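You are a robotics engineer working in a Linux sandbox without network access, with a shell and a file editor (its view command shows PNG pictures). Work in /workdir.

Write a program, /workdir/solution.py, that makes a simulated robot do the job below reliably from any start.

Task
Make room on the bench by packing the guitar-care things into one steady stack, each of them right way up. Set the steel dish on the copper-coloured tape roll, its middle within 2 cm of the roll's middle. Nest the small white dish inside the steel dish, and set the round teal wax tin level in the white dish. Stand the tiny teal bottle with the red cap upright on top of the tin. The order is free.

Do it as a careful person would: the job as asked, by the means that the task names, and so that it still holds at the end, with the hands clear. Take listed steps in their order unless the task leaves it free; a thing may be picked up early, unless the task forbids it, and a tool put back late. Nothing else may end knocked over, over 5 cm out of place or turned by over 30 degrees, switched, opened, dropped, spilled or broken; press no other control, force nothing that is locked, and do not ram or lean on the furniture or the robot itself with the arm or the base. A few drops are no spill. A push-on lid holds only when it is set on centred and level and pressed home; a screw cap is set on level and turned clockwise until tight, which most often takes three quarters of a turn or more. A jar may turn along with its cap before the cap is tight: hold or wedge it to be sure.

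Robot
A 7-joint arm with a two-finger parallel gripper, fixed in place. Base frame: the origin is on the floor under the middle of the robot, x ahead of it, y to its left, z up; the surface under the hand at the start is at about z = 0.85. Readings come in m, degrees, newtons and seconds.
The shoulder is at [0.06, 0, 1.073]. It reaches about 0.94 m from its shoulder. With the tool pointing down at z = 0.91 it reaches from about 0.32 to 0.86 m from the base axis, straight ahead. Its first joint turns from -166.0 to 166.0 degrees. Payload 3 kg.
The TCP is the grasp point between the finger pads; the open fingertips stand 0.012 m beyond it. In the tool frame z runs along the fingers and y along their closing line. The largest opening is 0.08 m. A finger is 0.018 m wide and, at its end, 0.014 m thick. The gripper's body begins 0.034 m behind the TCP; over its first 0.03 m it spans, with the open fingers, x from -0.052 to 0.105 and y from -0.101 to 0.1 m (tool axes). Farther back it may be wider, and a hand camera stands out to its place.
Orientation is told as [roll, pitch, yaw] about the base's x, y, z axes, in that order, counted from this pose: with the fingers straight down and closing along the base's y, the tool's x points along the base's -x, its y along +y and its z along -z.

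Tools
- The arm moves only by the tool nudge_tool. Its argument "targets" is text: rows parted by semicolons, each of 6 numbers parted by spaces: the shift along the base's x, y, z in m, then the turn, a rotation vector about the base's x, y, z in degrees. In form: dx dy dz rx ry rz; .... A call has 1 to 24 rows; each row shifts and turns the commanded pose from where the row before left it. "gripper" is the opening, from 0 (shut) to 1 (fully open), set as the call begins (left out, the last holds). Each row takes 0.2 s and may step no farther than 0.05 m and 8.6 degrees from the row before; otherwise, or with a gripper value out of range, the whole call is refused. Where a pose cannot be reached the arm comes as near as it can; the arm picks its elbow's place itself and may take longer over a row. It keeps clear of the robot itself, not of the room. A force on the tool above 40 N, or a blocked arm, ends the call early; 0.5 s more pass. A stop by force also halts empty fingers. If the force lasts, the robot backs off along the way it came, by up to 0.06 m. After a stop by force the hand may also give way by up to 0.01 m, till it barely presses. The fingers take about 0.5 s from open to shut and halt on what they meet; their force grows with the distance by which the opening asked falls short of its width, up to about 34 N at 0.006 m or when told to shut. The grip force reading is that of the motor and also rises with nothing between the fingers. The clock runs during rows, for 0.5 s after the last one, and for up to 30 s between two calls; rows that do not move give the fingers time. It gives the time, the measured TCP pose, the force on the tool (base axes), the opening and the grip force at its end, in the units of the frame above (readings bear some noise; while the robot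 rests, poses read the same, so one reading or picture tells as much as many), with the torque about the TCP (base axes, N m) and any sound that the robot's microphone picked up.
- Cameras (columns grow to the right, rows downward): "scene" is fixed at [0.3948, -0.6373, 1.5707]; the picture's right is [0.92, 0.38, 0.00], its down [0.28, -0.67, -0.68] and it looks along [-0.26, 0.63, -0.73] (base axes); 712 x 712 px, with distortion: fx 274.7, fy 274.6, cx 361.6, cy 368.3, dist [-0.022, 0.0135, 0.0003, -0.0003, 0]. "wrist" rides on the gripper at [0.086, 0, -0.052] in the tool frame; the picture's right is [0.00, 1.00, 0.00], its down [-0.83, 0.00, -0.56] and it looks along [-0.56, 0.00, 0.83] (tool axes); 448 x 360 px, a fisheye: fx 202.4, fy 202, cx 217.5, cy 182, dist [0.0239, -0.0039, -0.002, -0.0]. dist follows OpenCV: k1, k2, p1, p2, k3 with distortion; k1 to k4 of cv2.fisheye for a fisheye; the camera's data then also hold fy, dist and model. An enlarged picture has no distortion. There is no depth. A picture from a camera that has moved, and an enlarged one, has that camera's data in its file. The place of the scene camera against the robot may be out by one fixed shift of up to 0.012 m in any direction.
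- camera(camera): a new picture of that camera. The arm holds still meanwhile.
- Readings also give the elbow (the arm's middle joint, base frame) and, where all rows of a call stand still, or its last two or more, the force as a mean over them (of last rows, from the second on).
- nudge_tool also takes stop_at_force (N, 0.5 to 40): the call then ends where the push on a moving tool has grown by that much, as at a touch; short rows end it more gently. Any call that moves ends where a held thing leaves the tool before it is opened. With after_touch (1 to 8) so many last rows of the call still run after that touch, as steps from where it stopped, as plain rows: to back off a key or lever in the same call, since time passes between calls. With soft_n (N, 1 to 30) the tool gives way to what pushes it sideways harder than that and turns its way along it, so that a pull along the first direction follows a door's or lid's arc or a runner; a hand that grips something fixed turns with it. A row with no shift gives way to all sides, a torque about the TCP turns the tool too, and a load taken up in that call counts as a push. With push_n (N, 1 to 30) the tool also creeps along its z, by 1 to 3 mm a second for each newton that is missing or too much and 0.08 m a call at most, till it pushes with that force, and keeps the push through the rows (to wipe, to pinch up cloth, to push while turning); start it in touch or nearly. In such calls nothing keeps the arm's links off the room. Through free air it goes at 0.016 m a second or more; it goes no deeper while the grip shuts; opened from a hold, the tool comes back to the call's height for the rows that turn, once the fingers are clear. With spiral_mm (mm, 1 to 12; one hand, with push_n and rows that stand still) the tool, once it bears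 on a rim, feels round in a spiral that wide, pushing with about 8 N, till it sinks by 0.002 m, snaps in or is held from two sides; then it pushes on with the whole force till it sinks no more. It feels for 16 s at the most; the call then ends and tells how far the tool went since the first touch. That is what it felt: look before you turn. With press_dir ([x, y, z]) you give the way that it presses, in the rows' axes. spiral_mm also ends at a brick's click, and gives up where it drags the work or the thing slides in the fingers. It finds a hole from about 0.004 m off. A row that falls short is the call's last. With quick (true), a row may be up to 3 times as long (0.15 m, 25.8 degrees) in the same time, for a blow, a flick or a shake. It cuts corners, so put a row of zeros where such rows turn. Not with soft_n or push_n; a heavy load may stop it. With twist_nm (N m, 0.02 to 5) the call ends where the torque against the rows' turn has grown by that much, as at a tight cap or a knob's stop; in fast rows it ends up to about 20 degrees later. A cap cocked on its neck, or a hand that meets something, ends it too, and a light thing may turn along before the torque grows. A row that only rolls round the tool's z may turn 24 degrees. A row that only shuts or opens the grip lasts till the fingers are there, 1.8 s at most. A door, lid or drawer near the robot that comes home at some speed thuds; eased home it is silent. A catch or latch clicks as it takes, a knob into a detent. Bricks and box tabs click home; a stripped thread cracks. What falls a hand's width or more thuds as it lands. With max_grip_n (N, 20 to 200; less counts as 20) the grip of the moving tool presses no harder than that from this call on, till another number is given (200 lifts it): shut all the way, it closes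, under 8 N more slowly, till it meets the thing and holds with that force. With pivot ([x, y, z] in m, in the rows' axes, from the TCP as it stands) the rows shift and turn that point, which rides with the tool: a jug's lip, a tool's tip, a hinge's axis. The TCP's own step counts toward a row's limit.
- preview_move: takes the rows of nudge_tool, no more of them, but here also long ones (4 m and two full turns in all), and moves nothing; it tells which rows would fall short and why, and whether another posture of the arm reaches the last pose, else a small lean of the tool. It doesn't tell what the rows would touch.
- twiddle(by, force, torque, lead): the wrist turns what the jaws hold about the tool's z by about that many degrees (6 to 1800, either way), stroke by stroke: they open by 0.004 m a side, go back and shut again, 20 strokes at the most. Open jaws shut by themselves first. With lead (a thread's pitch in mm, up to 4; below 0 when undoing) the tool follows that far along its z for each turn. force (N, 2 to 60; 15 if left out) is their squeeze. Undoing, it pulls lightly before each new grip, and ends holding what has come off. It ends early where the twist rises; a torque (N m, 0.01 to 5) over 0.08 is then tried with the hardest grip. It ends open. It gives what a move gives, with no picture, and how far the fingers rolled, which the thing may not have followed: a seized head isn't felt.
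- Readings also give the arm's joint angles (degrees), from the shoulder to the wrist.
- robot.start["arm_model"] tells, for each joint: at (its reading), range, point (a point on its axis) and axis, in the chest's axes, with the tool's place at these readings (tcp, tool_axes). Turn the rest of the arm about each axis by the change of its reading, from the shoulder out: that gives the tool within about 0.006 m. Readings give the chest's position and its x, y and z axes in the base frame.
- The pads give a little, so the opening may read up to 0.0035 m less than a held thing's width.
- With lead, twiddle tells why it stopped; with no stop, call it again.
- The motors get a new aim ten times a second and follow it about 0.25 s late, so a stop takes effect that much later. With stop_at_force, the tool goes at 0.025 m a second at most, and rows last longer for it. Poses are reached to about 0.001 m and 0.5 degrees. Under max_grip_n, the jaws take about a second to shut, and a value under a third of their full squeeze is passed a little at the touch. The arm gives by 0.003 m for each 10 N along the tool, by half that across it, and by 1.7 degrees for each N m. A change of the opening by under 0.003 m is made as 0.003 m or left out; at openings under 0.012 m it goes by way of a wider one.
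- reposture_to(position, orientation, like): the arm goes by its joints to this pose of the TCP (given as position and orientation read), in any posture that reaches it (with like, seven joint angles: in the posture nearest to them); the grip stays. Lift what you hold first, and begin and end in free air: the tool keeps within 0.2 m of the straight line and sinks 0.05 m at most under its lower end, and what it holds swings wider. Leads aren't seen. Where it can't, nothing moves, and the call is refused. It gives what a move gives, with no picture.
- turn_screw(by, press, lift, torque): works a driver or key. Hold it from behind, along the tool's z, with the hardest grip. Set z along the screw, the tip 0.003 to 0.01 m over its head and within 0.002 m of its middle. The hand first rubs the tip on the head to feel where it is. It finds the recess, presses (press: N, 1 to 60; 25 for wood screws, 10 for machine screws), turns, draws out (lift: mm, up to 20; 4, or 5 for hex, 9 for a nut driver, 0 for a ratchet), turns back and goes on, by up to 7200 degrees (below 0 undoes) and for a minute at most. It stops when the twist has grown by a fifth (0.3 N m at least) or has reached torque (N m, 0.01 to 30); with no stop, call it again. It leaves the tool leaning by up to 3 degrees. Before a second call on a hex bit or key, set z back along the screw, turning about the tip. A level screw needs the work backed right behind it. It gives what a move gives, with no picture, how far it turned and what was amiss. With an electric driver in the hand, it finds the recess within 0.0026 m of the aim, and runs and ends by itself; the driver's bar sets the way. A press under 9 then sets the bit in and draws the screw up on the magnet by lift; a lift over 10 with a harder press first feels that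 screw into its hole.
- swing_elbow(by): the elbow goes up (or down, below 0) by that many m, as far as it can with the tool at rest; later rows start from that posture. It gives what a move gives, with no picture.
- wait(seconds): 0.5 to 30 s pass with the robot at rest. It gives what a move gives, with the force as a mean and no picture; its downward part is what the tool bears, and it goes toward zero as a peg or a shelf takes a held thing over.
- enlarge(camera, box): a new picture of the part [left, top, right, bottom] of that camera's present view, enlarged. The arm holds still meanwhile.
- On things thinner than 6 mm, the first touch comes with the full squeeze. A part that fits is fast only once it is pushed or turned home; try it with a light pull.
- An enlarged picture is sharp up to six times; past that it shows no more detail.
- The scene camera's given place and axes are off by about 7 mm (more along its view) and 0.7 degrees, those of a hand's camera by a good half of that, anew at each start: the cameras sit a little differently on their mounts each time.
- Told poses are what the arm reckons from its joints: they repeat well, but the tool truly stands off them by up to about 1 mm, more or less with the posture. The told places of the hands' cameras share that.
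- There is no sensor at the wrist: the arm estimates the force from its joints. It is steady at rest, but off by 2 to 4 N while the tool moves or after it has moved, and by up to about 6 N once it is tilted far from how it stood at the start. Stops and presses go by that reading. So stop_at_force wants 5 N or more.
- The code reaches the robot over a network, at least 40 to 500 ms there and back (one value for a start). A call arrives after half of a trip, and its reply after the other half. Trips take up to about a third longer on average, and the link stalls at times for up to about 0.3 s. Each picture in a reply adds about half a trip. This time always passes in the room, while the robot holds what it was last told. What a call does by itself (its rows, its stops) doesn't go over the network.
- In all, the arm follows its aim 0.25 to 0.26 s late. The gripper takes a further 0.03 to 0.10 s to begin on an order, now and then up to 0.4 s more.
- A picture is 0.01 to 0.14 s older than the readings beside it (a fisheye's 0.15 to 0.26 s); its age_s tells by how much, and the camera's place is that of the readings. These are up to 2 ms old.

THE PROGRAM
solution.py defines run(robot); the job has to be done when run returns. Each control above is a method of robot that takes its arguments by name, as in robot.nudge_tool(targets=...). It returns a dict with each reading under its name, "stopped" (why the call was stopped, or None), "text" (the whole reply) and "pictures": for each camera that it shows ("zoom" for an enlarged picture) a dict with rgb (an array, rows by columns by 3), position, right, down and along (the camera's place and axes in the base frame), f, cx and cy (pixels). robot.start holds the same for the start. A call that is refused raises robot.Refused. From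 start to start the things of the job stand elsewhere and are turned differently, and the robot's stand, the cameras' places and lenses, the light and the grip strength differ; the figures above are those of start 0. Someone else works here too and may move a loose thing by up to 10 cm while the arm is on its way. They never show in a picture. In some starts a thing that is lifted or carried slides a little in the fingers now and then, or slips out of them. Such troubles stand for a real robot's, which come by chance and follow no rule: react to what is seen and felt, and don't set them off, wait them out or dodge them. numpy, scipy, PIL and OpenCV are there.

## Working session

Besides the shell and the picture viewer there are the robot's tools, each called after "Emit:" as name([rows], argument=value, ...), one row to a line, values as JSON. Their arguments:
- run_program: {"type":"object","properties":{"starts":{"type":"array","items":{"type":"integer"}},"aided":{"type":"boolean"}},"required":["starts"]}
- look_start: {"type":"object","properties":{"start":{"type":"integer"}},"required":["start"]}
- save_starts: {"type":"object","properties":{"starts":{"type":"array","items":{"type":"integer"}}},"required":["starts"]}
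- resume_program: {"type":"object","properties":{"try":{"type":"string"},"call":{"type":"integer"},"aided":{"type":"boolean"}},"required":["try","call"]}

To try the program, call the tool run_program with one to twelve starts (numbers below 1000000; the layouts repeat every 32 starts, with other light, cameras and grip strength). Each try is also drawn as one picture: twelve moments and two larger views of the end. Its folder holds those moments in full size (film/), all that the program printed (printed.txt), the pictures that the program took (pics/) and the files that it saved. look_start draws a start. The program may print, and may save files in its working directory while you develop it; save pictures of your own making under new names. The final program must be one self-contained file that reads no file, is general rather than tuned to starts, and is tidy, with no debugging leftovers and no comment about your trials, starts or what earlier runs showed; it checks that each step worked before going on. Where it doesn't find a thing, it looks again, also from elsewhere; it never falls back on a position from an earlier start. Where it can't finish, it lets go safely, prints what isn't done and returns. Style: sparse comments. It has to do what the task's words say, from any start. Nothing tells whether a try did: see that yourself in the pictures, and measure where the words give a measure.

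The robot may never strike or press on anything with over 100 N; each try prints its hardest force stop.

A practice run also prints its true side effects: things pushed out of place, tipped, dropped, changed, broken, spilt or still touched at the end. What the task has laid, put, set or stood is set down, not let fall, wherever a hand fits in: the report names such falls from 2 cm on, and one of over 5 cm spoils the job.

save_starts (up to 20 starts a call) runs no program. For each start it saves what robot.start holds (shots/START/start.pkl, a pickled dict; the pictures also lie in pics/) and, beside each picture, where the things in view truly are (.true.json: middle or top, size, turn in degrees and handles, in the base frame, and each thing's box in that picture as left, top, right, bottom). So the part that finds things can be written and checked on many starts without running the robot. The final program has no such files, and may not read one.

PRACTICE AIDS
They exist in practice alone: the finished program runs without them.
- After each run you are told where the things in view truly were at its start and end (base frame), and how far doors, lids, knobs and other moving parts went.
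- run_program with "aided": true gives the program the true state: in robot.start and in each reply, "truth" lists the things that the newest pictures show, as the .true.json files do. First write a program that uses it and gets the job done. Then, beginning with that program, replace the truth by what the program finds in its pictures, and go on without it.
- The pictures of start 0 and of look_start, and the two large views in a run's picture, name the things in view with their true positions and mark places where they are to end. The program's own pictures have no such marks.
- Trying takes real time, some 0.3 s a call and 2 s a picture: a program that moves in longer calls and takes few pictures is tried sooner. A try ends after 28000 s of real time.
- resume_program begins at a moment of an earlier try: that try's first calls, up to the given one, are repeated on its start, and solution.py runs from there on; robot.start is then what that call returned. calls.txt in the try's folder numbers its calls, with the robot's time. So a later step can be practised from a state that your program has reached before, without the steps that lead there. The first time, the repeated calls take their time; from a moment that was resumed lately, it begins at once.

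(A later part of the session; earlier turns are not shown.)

View /workdir/runs/023_start106/film.png

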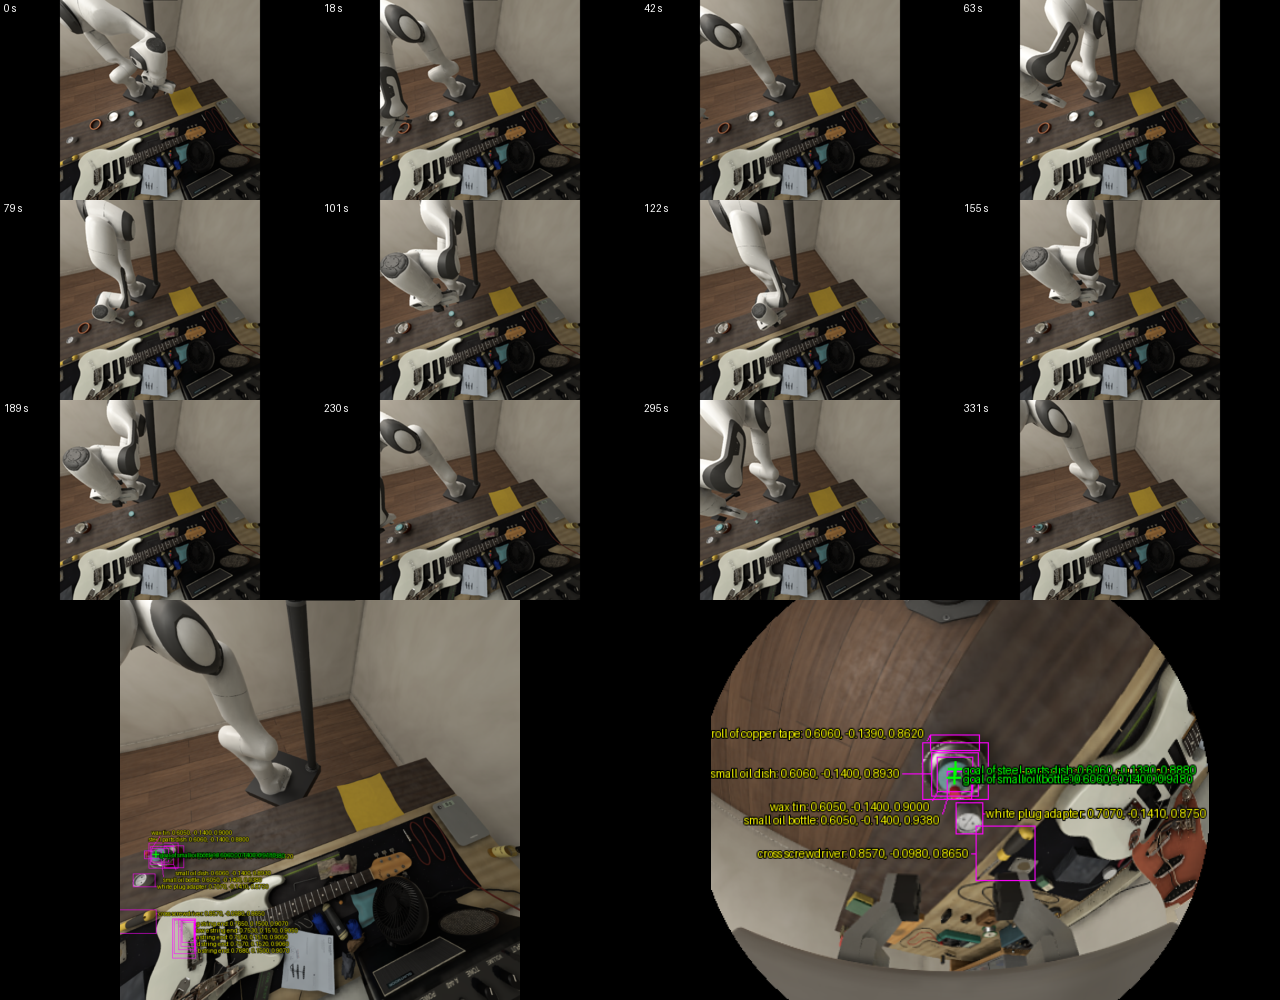

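Emit:
run_program(starts=[112,113,114,115,116,117,118,119,120,121])

```text
start 112: the program ran to its end; ended at 352 s after 220 calls; force stops 0; side effects: none; picture: runs/024_start112/film.png
truly, at the start (base frame, m): steel parts dish middle [0.554, 0.371, 0.865], turned -118.0 degrees; roll of copper tape middle [0.716, 0.345, 0.862], turned -141.0 degrees; small oil dish middle [0.218, 0.32, 0.864], turned 140.0 degrees; wax tin middle [0.204, 0.419, 0.865], turned -22.0 degrees; small oil bottle middle [0.258, 0.769, 0.878], turned 0.0 degrees
truly, at the end (base frame, m): steel parts dish middle [0.718, 0.344, 0.88], turned -140.0 degrees; roll of copper tape middle [0.72, 0.341, 0.862], turned -141.0 degrees; small oil dish middle [0.719, 0.344, 0.893], turned 104.0 degrees; wax tin middle [0.719, 0.344, 0.9], turned -66.0 degrees; small oil bottle middle [0.72, 0.344, 0.938], turned -134.0 degrees
truly, parts that move: felt polishing wheel turns from 0 (shut) to 360 (open) degrees: -0 at the start, -0 to -0 on the way, -0 at the end; bass knob turns from 0 (shut) to 300 (open) degrees: 0 at the start, 0 to 0 on the way, 0 at the end; pickup selector lever turns from -30 (shut) to 30 (open) degrees: 0 at the start, 0 to 0 on the way, 0 at the end; treble knob turns from 0 (shut) to 300 (open) degrees: 0 at the start, 0 to 0 on the way, 0 at the end; low e tuning key turns from 0 (shut) to 360 (open) degrees: 0 at the start, 0 to 0 on the way, 0 at the end; a string tuning key turns from 0 (shut) to 360 (open) degrees: 0 at the start, 0 to 0 on the way, 0 at the end; d string tuning key turns from 0 (shut) to 360 (open) degrees: 0 at the start, 0 to 0 on the way, 0 at the end; b string tuning key turns from 0 (shut) to 360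 (open) degrees: -0 at the start, -0 to -0 on the way, -0 at the end
Setback: stopped in row 1: the held thing left the tool; the commanded pose is now the measured one
Setback: the steel dish is no longer where it was
Setback: stopped in row 8: the held thing left the tool; the commanded pose is now the measured one
The stack is complete.

start 113: the program ran to its end; ended at 251 s after 150 calls; force stops 0; side effects: none; picture: runs/024_start113/film.png
truly, at the start (base frame, m): steel parts dish middle [0.41, 0.357, 0.865], turned -119.0 degrees; roll of copper tape middle [0.597, 0.329, 0.862], turned -66.0 degrees; small oil dish middle [0.136, 0.294, 0.864], turned -98.0 degrees; wax tin middle [0.269, 0.282, 0.865], turned -50.0 degrees; small oil bottle middle [0.158, 0.769, 0.878], turned 0.0 degrees; stained rag middle [0.104, 0.628, 0.88], its own corners [[0.012, 0.611, 0.854], [0.184, 0.577, 0.855], [0.193, 0.65, 0.857], [0.044, 0.678, 0.853]], 71% lying open; low e tuning key middle [-0.062, 0.642, 0.884], turned to 0.0 degrees (shut 0.0, open 360.0); neck rest middle [0.148, 0.7, 0.877], turned 0.0 degrees; a string tuning key middle [-0.098, 0.646, 0.884], turned to 0.0 degrees (shut 0.0, open 360.0); fan rotor middle [-0.016, 0.813, 0.985], turned to -0.0 degrees (shut 0.0, open 360.0); truss rod wrench middle [0.256, 0.636, 0.858], turned 0.0 degrees; fan head middle [-0.017, 0.814, 0.985], turned to 0.0 degrees (shut -20.0, open 20.0); d string tuning key middle [-0.134, 0.649, 0.884], turned to 0.0 degrees (shut 0.0, open 360.0); black bench mat middle [0.066, 0.733, 0.851], turned 0.0 degrees; high e tuning key middle [-0.062, 0.758, 0.884], turned to -0.0 degrees (shut 0.0, open 360.0); yellow duster middle [-0.168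, 0.392, 0.851], its own corners [[-0.305, 0.258, 0.851], [-0.045, 0.254, 0.851], [-0.038, 0.517, 0.851], [-0.298, 0.521, 0.851]], 100% lying open
truly, at the end (base frame, m): steel parts dish middle [0.599, 0.328, 0.88], turned -147.0 degrees; roll of copper tape middle [0.597, 0.329, 0.862], turned -66.0 degrees; small oil dish middle [0.597, 0.328, 0.893], turned -118.0 degrees; wax tin middle [0.597, 0.329, 0.9], turned 60.0 degrees; small oil bottle middle [0.597, 0.33, 0.938], turned -138.0 degrees
truly, parts that move: low e tuning key turns from 0 (shut) to 360 (open) degrees: 0 at the start, 0 to 0 on the way, 0 at the end; a string tuning key turns from 0 (shut) to 360 (open) degrees: 0 at the start, 0 to 0 on the way, 0 at the end; fan rotor turns from 0 (shut) to 360 (open) degrees: -0 at the start, -0 to -0 on the way, -0 at the end; fan head turns from -20 (shut) to 20 (open) degrees: 0 at the start, 0 to 0 on the way, 0 at the end; d string tuning key turns from 0 (shut) to 360 (open) degrees: 0 at the start, 0 to 0 on the way, 0 at the end; high e tuning key turns from 0 (shut) to 360 (open) degrees: -0 at the start, -0 to -0 on the way, -0 at the end; bass knob turns from 0 (shut) to 300 (open) degrees: 0 at the start, 0 to 0 on the way, 0 at the end; pickup selector lever turns from -30 (shut) to 30 (open) degrees: 0 at the start, 0 to 0 on the way, 0 at the end
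The stack is complete.

start 114: the program ran to its end; ended at 253 s after 151 calls; force stops 0; side effects: none; picture: runs/024_start114/film.png
truly, at the start (base frame, m): steel parts dish middle [0.297, 0.276, 0.865], turned 23.0 degrees; roll of copper tape middle [0.523, 0.012, 0.862], turned 12.0 degrees; small oil dish middle [0.08, 0.388, 0.864], turned 98.0 degrees; wax tin middle [0.14, 0.528, 0.865], turned 135.0 degrees; small oil bottle middle [0.408, 0.68, 0.878], turned -45.0 degrees; stained rag middle [0.27, 0.618, 0.88], its own corners [[0.193, 0.671, 0.854], [0.291, 0.525, 0.855], [0.349, 0.571, 0.857], [0.263, 0.696, 0.853]], 71% lying open; yellow duster middle [-0.09, 0.643, 0.851], its own corners [[-0.281, 0.645, 0.851], [-0.099, 0.459, 0.851], [0.091, 0.64, 0.851], [-0.09, 0.826, 0.851]], 100% lying open; truss rod wrench middle [0.384, 0.516, 0.858], turned -45.0 degrees; low e tuning key middle [0.163, 0.745, 0.884], turned to 0.0 degrees (shut 0.0, open 360.0); neck rest middle [0.352, 0.638, 0.877], turned -45.0 degrees
truly, at the end (base frame, m): steel parts dish middle [0.522, 0.012, 0.88], turned -25.0 degrees; roll of copper tape middle [0.523, 0.012, 0.862], turned 12.0 degrees; small oil dish middle [0.523, 0.012, 0.893], turned 28.0 degrees; wax tin middle [0.523, 0.012, 0.9], turned 55.0 degrees; small oil bottle middle [0.523, 0.012, 0.938], turned -176.0 degrees; white plug adapter middle [0.636, -0.071, 0.875], turned -45.0 degrees; low e string end middle [0.682, 0.221, 0.905]; a string end middle [0.684, 0.222, 0.905]; d string end middle [0.686, 0.223, 0.906]; g string end middle [0.694, 0.221, 0.907]; b string end middle [0.697, 0.221, 0.907]; cross screwdriver middle [0.786, -0.027, 0.865],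 turned -43.0 degrees
truly, parts that move: low e tuning key turns from 0 (shut) to 360 (open) degrees: 0 at the start, 0 to 0 on the way, 0 at the end; felt polishing wheel turns from 0 (shut) to 360 (open) degrees: -0 at the start, -0 to -0 on the way, -0 at the end; a string tuning key turns from 0 (shut) to 360 (open) degrees: 0 at the start, 0 to 0 on the way, 0 at the end; d string tuning key turns from 0 (shut) to 360 (open) degrees: 0 at the start, 0 to 0 on the way, 0 at the end; fan rotor turns from 0 (shut) to 360 (open) degrees: -0 at the start, -0 to -0 on the way, -0 at the end; fan head turns from -20 (shut) to 20 (open) degrees: 0 at the start, 0 to 0 on the way, 0 at the end; pickup selector lever turns from -30 (shut) to 30 (open) degrees: 0 at the start, 0 to 0 on the way, 0 at the end; rotary tool switch slides from 0 (shut) to 8 (open) mm: 0 at the start, 0 to 0 on the way, 0 at the end
The stack is complete.

start 115: the program ran to its end; ended at 300 s after 174 calls; force stops 0; side effects: none; picture: runs/024_start115/film.png
truly, at the start (base frame, m): steel parts dish middle [0.553, 0.505, 0.865], turned -105.0 degrees; roll of copper tape middle [0.693, 0.413, 0.862], turned 111.0 degrees; small oil dish middle [0.242, 0.35, 0.864], turned 175.0 degrees; wax tin middle [0.094, 0.496, 0.865], turned -72.0 degrees; small oil bottle middle [0.108, 0.819, 0.878], turned 0.0 degrees; stained rag middle [0.054, 0.678, 0.88], its own corners [[-0.038, 0.661, 0.854], [0.134, 0.627, 0.855], [0.143, 0.7, 0.857], [-0.006, 0.728, 0.853]], 71% lying open; neck rest middle [0.098, 0.75, 0.877], turned 0.0 degrees; truss rod wrench middle [0.206, 0.686, 0.858], turned 0.0 degrees; low e tuning key middle [-0.112, 0.692, 0.884],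 turned to 0.0 degrees (shut 0.0, open 360.0); a string tuning key middle [-0.148, 0.696, 0.884], turned to 0.0 degrees (shut 0.0, open 360.0); black bench mat middle [0.016, 0.783, 0.851], turned 0.0 degrees; fan rotor middle [-0.066, 0.863, 0.985], turned to -0.0 degrees (shut 0.0, open 360.0); fan head middle [-0.067, 0.864, 0.985], turned to 0.0 degrees (shut -20.0, open 20.0); d string tuning key middle [-0.184, 0.699, 0.884], turned to 0.0 degrees (shut 0.0, open 360.0); yellow duster middle [-0.218, 0.442, 0.851], its own corners [[-0.355, 0.308, 0.851], [-0.095, 0.304, 0.851], [-0.088, 0.567, 0.851], [-0.348, 0.571, 0.851]], 100% lying open
truly, at the end (base frame, m): steel parts dish middle [0.693, 0.413, 0.88], turned -79.0 degrees; roll of copper tape middle [0.693, 0.413, 0.862], turned 111.0 degrees; small oil dish middle [0.693, 0.413, 0.893], turned 151.0 degrees; wax tin middle [0.693, 0.413, 0.9], turned -132.0 degrees; small oil bottle middle [0.694, 0.413, 0.938], turned -118.0 degrees
truly, parts that move: low e tuning key turns from 0 (shut) to 360 (open) degrees: 0 at the start, 0 to 0 on the way, 0 at the end; a string tuning key turns from 0 (shut) to 360 (open) degrees: 0 at the start, 0 to 0 on the way, 0 at the end; fan rotor turns from 0 (shut) to 360 (open) degrees: -0 at the start, -0 to -0 on the way, -0 at the end; fan head turns from -20 (shut) to 20 (open) degrees: 0 at the start, 0 to 0 on the way, 0 at the end; d string tuning key turns from 0 (shut) to 360 (open) degrees: 0 at the start, 0 to 0 on the way, 0 at the end; pickup selector lever turns from -30 (shut) to 30 (open) degrees: 0 at the start, 0 to 0 on the way, 0 at the end; bass knob turns from 0 (shut) to 300 (open) degrees: 0 at the start, 0 to 0 on the way, 0 at the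 end; rotary tool switch slides from 0 (shut) to 8 (open) mm: 0 at the start, 0 to 0 on the way, 0 at the end
Setback: stopped in row 4: the held thing left the tool; the commanded pose is now the measured one
The stack is complete.

start 116: the program ran to its end; ended at 343 s after 205 calls; force stops 0; side effects: none; picture: runs/024_start116/film.png
truly, at the start (base frame, m): steel parts dish middle [0.218, -0.212, 0.865], turned 113.0 degrees; roll of copper tape middle [0.113, -0.362, 0.862], turned 151.0 degrees; small oil dish middle [0.374, -0.279, 0.864], turned -128.0 degrees; wax tin middle [0.35, -0.124, 0.865], turned 109.0 degrees; small oil bottle middle [0.644, -0.443, 0.878], turned -135.0 degrees; truss rod wrench middle [0.481, -0.419, 0.858], turned -135.0 degrees; stained rag middle [0.582, -0.305, 0.88], its own corners [[0.635, -0.229, 0.854], [0.49, -0.326, 0.855], [0.535, -0.384, 0.857], [0.661, -0.299, 0.853]], 71% lying open; neck rest middle [0.602, -0.387, 0.877], turned -135.0 degrees; grey ruled work mat middle [0.414, -0.555, 0.854], turned -135.0 degrees; shim packet middle [0.48, -0.573, 0.858], turned -115.0 degrees; white wire offcut middle [0.549, -0.54, 0.865]; black key case middle [0.544, -0.549, 0.859], turned -127.0 degrees
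truly, at the end (base frame, m): steel parts dish middle [0.112, -0.362, 0.88], turned 23.0 degrees; roll of copper tape middle [0.113, -0.362, 0.862], turned 151.0 degrees; small oil dish middle [0.112, -0.363, 0.893], turned -168.0 degrees; wax tin middle [0.112, -0.363, 0.9], turned 50.0 degrees; small oil bottle middle [0.112, -0.363, 0.938], turned -7.0 degrees
truly, parts that move: rotary tool switch slides from 0 (shut) to 8 (open) mm: 0 at the start, 0 to 0 on the way, 0 at the end; low e tuning key turns from 0 (shut) to 360 (open) degrees: 0 at the start, 0 to 0 on the way, 0 at the end; fan rotor turns from 0 (shut) to 360 (open) degrees: -0 at the start, -0 to -0 on the way, -0 at the end; fan head turns from -20 (shut) to 20 (open) degrees: 0 at the start, 0 to 0 on the way, 0 at the end; a string tuning key turns from 0 (shut) to 360 (open) degrees: 0 at the start, 0 to 0 on the way, 0 at the end; d string tuning key turns from 0 (shut) to 360 (open) degrees: 0 at the start, 0 to 0 on the way, 0 at the end
Setback: stopped in row 11: the held thing left the tool; the commanded pose is now the measured one
Setback: the oil bottle has to be taken another way
While setting a thing aside: stopped in row 5: the held thing left the tool; the commanded pose is now the measured one
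The stack is complete.

start 117: the program ran to its end; ended at 278 s after 176 calls; force stops 0; side effects: none; picture: runs/024_start117/film.png
truly, at the start (base frame, m): steel parts dish middle [0.361, 0.361, 0.865], turned -119.0 degrees; roll of copper tape middle [0.589, 0.435, 0.862], turned -115.0 degrees; small oil dish middle [0.102, 0.386, 0.864], turned 89.0 degrees; wax tin middle [0.188, 0.45, 0.865], turned -114.0 degrees; small oil bottle middle [0.158, 0.769, 0.878], turned 0.0 degrees
truly, at the end (base frame, m): steel parts dish middle [0.589, 0.435, 0.88], turned -146.0 degrees; roll of copper tape middle [0.589, 0.435, 0.862], turned -115.0 degrees; small oil dish middle [0.591, 0.435, 0.893], turned 49.0 degrees; wax tin middle [0.591, 0.435, 0.9], turned -145.0 degrees; small oil bottle middle [0.59, 0.435, 0.938], turned -20.0 degrees
truly, parts that move: pickup selector lever turns from -30 (shut) to 30 (open) degrees: 0 at the start, 0 to 0 on the way, 0 at the end; level knob turns from 0 (shut) to 300 (open) degrees: 0 at the start, 0 to 0 on the way, 0 at the end; treble knob turns from 0 (shut) to 300 (open) degrees: 0 at the start, 0 to 0 on the way, 0 at the end; bass knob turns from 0 (shut) to 300 (open) degrees: 0 at the start, 0 to 0 on the way, 0 at the end; low e tuning key turns from 0 (shut) to 360 (open) degrees: 0 at the start, 0 to 0 on the way, 0 at the end; a string tuning key turns from 0 (shut) to 360 (open) degrees: 0 at the start, 0 to 0 on the way, 0 at the end; d string tuning key turns from 0 (shut) to 360 (open) degrees: 0 at the start, 0 to 0 on the way, 0 at the end; b string tuning key turns from 0 (shut) to 360 (open) degrees: -0 at the start, -0 to -0 on the way, -0 at the end
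Setback: stopped in row 14: the held thing left the tool; the commanded pose is now the measured one
The stack is complete.

start 118: the program ran to its end; ended at 265 s after 151 calls; force stops 0; side effects: none; picture: runs/024_start118/film.png
truly, at the start (base frame, m): steel parts dish middle [0.357, 0.31, 0.865], turned 45.0 degrees; roll of copper tape middle [0.416, 0.17, 0.862], turned 32.0 degrees; small oil dish middle [0.239, 0.479, 0.864], turned 26.0 degrees; wax tin middle [0.105, 0.371, 0.865], turned -100.0 degrees; small oil bottle middle [0.479, 0.68, 0.878], turned -45.0 degrees; electric guitar middle [0.538, 0.525, 0.885], turned -45.0 degrees; grey ruled work mat middle [0.59, 0.449, 0.854], turned -45.0 degrees; truss rod wrench middle [0.454, 0.516, 0.858], turned -45.0 degrees; pickup selector lever middle [0.794, 0.423, 0.988], turned to 0.0 degrees (shut -30.0, open 30.0); shim packet middle [0.609, 0.515, 0.858], turned -25.0 degrees; loaded pickguard middle [0.822, 0.36, 1.034], turned -39.0 degrees; bass knob middle [0.77, 0.449, 0.929], turned to 0.0 degrees (shut 0.0, open 300.0); treble knob middle [0.797, 0.425, 0.941], turned to 0.0 degrees (shut 0.0, open 300.0); level knob middle [0.822, 0.402, 0.956], turned to 0.0 degrees (shut 0.0, open 300.0); white wire offcut middle [0.575, 0.585, 0.865]; black key case middle [0.585, 0.579, 0.859], turned -37.0 degrees
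truly, at the end (base frame, m): steel parts dish middle [0.418, 0.171, 0.88], turned 44.0 degrees; roll of copper tape middle [0.416, 0.17, 0.862], turned 32.0 degrees; small oil dish middle [0.418, 0.17, 0.893], turned -14.0 degrees; wax tin middle [0.418, 0.17, 0.9], turned 170.0 degrees; small oil bottle middle [0.418, 0.17, 0.938], turned -145.0 degrees
truly, parts that move: pickup selector lever turns from -30 (shut) to 30 (open) degrees: 0 at the start, 0 to 0 on the way, 0 at the end; bass knob turns from 0 (shut) to 300 (open) degrees: 0 at the start, 0 to 0 on the way, 0 at the end; treble knob turns from 0 (shut) to 300 (open) degrees: 0 at the start, 0 to 0 on the way, 0 at the end; level knob turns from 0 (shut) to 300 (open) degrees: 0 at the start, 0 to 0 on the way, 0 at the end; low e tuning key turns from 0 (shut) to 360 (open) degrees: 0 at the start, 0 to 0 on the way, 0 at the end; a string tuning key turns from 0 (shut) to 360 (open) degrees: 0 at the start, 0 to 0 on the way, 0 at the end; felt polishing wheel turns from 0 (shut) to 360 (open) degrees: -0 at the start, -0 to -0 on the way, -0 at the end; d string tuning key turns from 0 (shut) to 360 (open) degrees: 0 at the start, 0 to 0 on the way, 0 at the end
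The stack is complete.

start 119: the program ran to its end; ended at 263 s after 170 calls; force stops 0; side effects: none; picture: runs/024_start119/film.png
truly, at the start (base frame, m): steel parts dish middle [0.293, 0.255, 0.865], turned -88.0 degrees; roll of copper tape middle [0.6, 0.03, 0.862], turned 63.0 degrees; small oil dish middle [0.132, 0.49, 0.864], turned 151.0 degrees; wax tin middle [0.253, 0.409, 0.865], turned 14.0 degrees; small oil bottle middle [0.479, 0.68, 0.878], turned -45.0 degrees; white plug adapter middle [0.707, -0.071, 0.875], turned -45.0 degrees; electric guitar middle [0.538, 0.525, 0.885], turned -45.0 degrees
truly, at the end (base frame, m): steel parts dish middle [0.6, 0.029, 0.88], turned -127.0 degrees; roll of copper tape middle [0.6, 0.03, 0.862], turned 63.0 degrees; small oil dish middle [0.6, 0.029, 0.893], turned 59.0 degrees; wax tin middle [0.6, 0.029, 0.9], turned -46.0 degrees; small oil bottle middle [0.6, 0.029, 0.938], turned -175.0 degrees; white plug adapter middle [0.707, -0.071, 0.875], turned -45.0 degrees; cross screwdriver middle [0.857, -0.027, 0.865], turned -43.0 degrees; electric guitar middle [0.538, 0.525, 0.885], turned -45.0 degrees
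truly, parts that move: pickup selector lever turns from -30 (shut) to 30 (open) degrees: 0 at the start, 0 to 0 on the way, 0 at the end; treble knob turns from 0 (shut) to 300 (open) degrees: 0 at the start, 0 to 0 on the way, 0 at the end; bass knob turns from 0 (shut) to 300 (open) degrees: 0 at the start, 0 to 0 on the way, 0 at the end; low e tuning key turns from 0 (shut) to 360 (open) degrees: 0 at the start, 0 to 0 on the way, 0 at the end; a string tuning key turns from 0 (shut) to 360 (open) degrees: 0 at the start, 0 to 0 on the way, 0 at the end; d string tuning key turns from 0 (shut) to 360 (open) degrees: 0 at the start, 0 to 0 on the way, 0 at the end; high e tuning key turns from 0 (shut) to 360 (open) degrees: -0 at the start, -0 to -0 on the way, -0 at the end; b string tuning key turns from 0 (shut) to 360 (open) degrees: -0 at the start, -0 to -0 on the way, -0 at the end
Setback: the white dish is no longer where it was
The stack is complete.

start 120: the program ran to its end; ended at 377 s after 234 calls; force stops 0; side effects: none; picture: runs/024_start120/film.png
truly, at the start (base frame, m): steel parts dish middle [0.597, 0.403, 0.865], turned 1.0 degrees; roll of copper tape middle [0.766, 0.303, 0.862], turned -130.0 degrees; small oil dish middle [0.312, 0.462, 0.864], turned -168.0 degrees; wax tin middle [0.357, 0.347, 0.865], turned 4.0 degrees; small oil bottle middle [0.258, 0.769, 0.878], turned 0.0 degrees; stained rag middle [0.204, 0.628, 0.88], its own corners [[0.112, 0.611, 0.854], [0.284, 0.577, 0.855], [0.293, 0.65, 0.857], [0.144, 0.678, 0.853]], 71% lying open; low e tuning key middle [0.038, 0.642, 0.884], turned to 0.0 degrees (shut 0.0, open 360.0); yellow duster middle [-0.068, 0.392, 0.851], its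 own corners [[-0.205, 0.258, 0.851], [0.055, 0.254, 0.851], [0.062, 0.517, 0.851], [-0.198, 0.521, 0.851]], 100% lying open; a string tuning key middle [0.002, 0.646, 0.884], turned to 0.0 degrees (shut 0.0, open 360.0); d string tuning key middle [-0.034, 0.649, 0.884], turned to 0.0 degrees (shut 0.0, open 360.0); neck rest middle [0.248, 0.7, 0.877], turned 0.0 degrees; fan rotor middle [0.084, 0.813, 0.985], turned to -0.0 degrees (shut 0.0, open 360.0); fan head middle [0.083, 0.814, 0.985], turned to 0.0 degrees (shut -20.0, open 20.0); black bench mat middle [0.166, 0.733, 0.851], turned 0.0 degrees; guitar lead plug, guitar end middle [-0.145, 0.622, 0.859], turned 0.0 degrees; truss rod wrench middle [0.356, 0.636, 0.858], turned 0.0 degrees
truly, at the end (base frame, m): steel parts dish middle [0.766, 0.303, 0.88], turned -40.0 degrees; roll of copper tape middle [0.766, 0.303, 0.862], turned -130.0 degrees; small oil dish middle [0.766, 0.304, 0.893], turned 126.0 degrees; wax tin middle [0.766, 0.304, 0.9], turned -36.0 degrees; small oil bottle middle [0.766, 0.304, 0.938], turned 165.0 degrees
truly, parts that move: low e tuning key turns from 0 (shut) to 360 (open) degrees: 0 at the start, 0 to 0 on the way, 0 at the end; a string tuning key turns from 0 (shut) to 360 (open) degrees: 0 at the start, 0 to 0 on the way, 0 at the end; d string tuning key turns from 0 (shut) to 360 (open) degrees: 0 at the start, 0 to 0 on the way, 0 at the end; fan rotor turns from 0 (shut) to 360 (open) degrees: -0 at the start, -0 to -0 on the way, -0 at the end; fan head turns from -20 (shut) to 20 (open) degrees: 0 at the start, 0 to 0 on the way, 0 at the end; felt polishing wheel turns from 0 (shut) to 360 (open) degrees: -0 at the start, -0 to -0 on the way, -0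 at the end; rotary tool switch slides from 0 (shut) to 8 (open) mm: 0 at the start, 0 to 0 on the way, 0 at the end; high e tuning key turns from 0 (shut) to 360 (open) degrees: -0 at the start, -0 to -0 on the way, -0 at the end
Setback: stopped in row 4: the held thing left the tool; the commanded pose is now the measured one
Setback: stopped in row 10: the held thing left the tool; the commanded pose is now the measured one
Setback: the oil bottle has to be taken another way
The stack is complete.

start 121: the program ran to its end; ended at 240 s after 149 calls; force stops 0; side effects: none; picture: runs/024_start121/film.png
truly, at the start (base frame, m): steel parts dish middle [0.323, 0.193, 0.865], turned 24.0 degrees; roll of copper tape middle [0.486, 0.128, 0.862], turned -97.0 degrees; small oil dish middle [0.084, 0.336, 0.864], turned -129.0 degrees; wax tin middle [0.247, 0.361, 0.865], turned 78.0 degrees; small oil bottle middle [0.479, 0.609, 0.878], turned -45.0 degrees; stained rag middle [0.34, 0.547, 0.88], its own corners [[0.264, 0.6, 0.854], [0.361, 0.455, 0.855], [0.419, 0.5, 0.857], [0.334, 0.625, 0.853]], 71% lying open; truss rod wrench middle [0.454, 0.446, 0.858], turned -45.0 degrees; neck rest middle [0.423, 0.567, 0.877], turned -45.0 degrees; low e tuning key middle [0.233, 0.675, 0.884], turned to 0.0 degrees (shut 0.0, open 360.0); felt polishing wheel middle [0.482, 0.532, 0.867], turned to -0.0 degrees (shut 0.0, open 360.0)
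truly, at the end (base frame, m): steel parts dish middle [0.485, 0.128, 0.88], turned 4.0 degrees; roll of copper tape middle [0.486, 0.128, 0.862], turned -97.0 degrees; small oil dish middle [0.484, 0.127, 0.893], turned 81.0 degrees; wax tin middle [0.484, 0.127, 0.9], turned 38.0 degrees; small oil bottle middle [0.484, 0.128, 0.938], turned -155.0 degrees; a string end middle [0.755, 0.151, 0.905]; b string end middle [0.768, 0.15, 0.907]; electric guitar middle [0.538, 0.454, 0.885], turned -45.0 degrees; grey ruled work mat middle [0.59, 0.378, 0.854], turned -45.0 degrees; truss rod wrench middle [0.454, 0.446, 0.858], turned -45.0 degrees
truly, parts that move: low e tuning key turns from 0 (shut) to 360 (open) degrees: 0 at the start, 0 to 0 on the way, 0 at the end; felt polishing wheel turns from 0 (shut) to 360 (open) degrees: -0 at the start, -0 to -0 on the way, -0 at the end; pickup selector lever turns from -30 (shut) to 30 (open) degrees: 0 at the start, 0 to 0 on the way, 0 at the end; bass knob turns from 0 (shut) to 300 (open) degrees: 0 at the start, 0 to 0 on the way, 0 at the end; treble knob turns from 0 (shut) to 300 (open) degrees: 0 at the start, 0 to 0 on the way, 0 at the end; level knob turns from 0 (shut) to 300 (open) degrees: 0 at the start, 0 to 0 on the way, 0 at the end; a string tuning key turns from 0 (shut) to 360 (open) degrees: 0 at the start, 0 to 0 on the way, 0 at the end; d string tuning key turns from 0 (shut) to 360 (open) degrees: 0 at the start, 0 to 0 on the way, 0 at the end
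The stack is complete.
```

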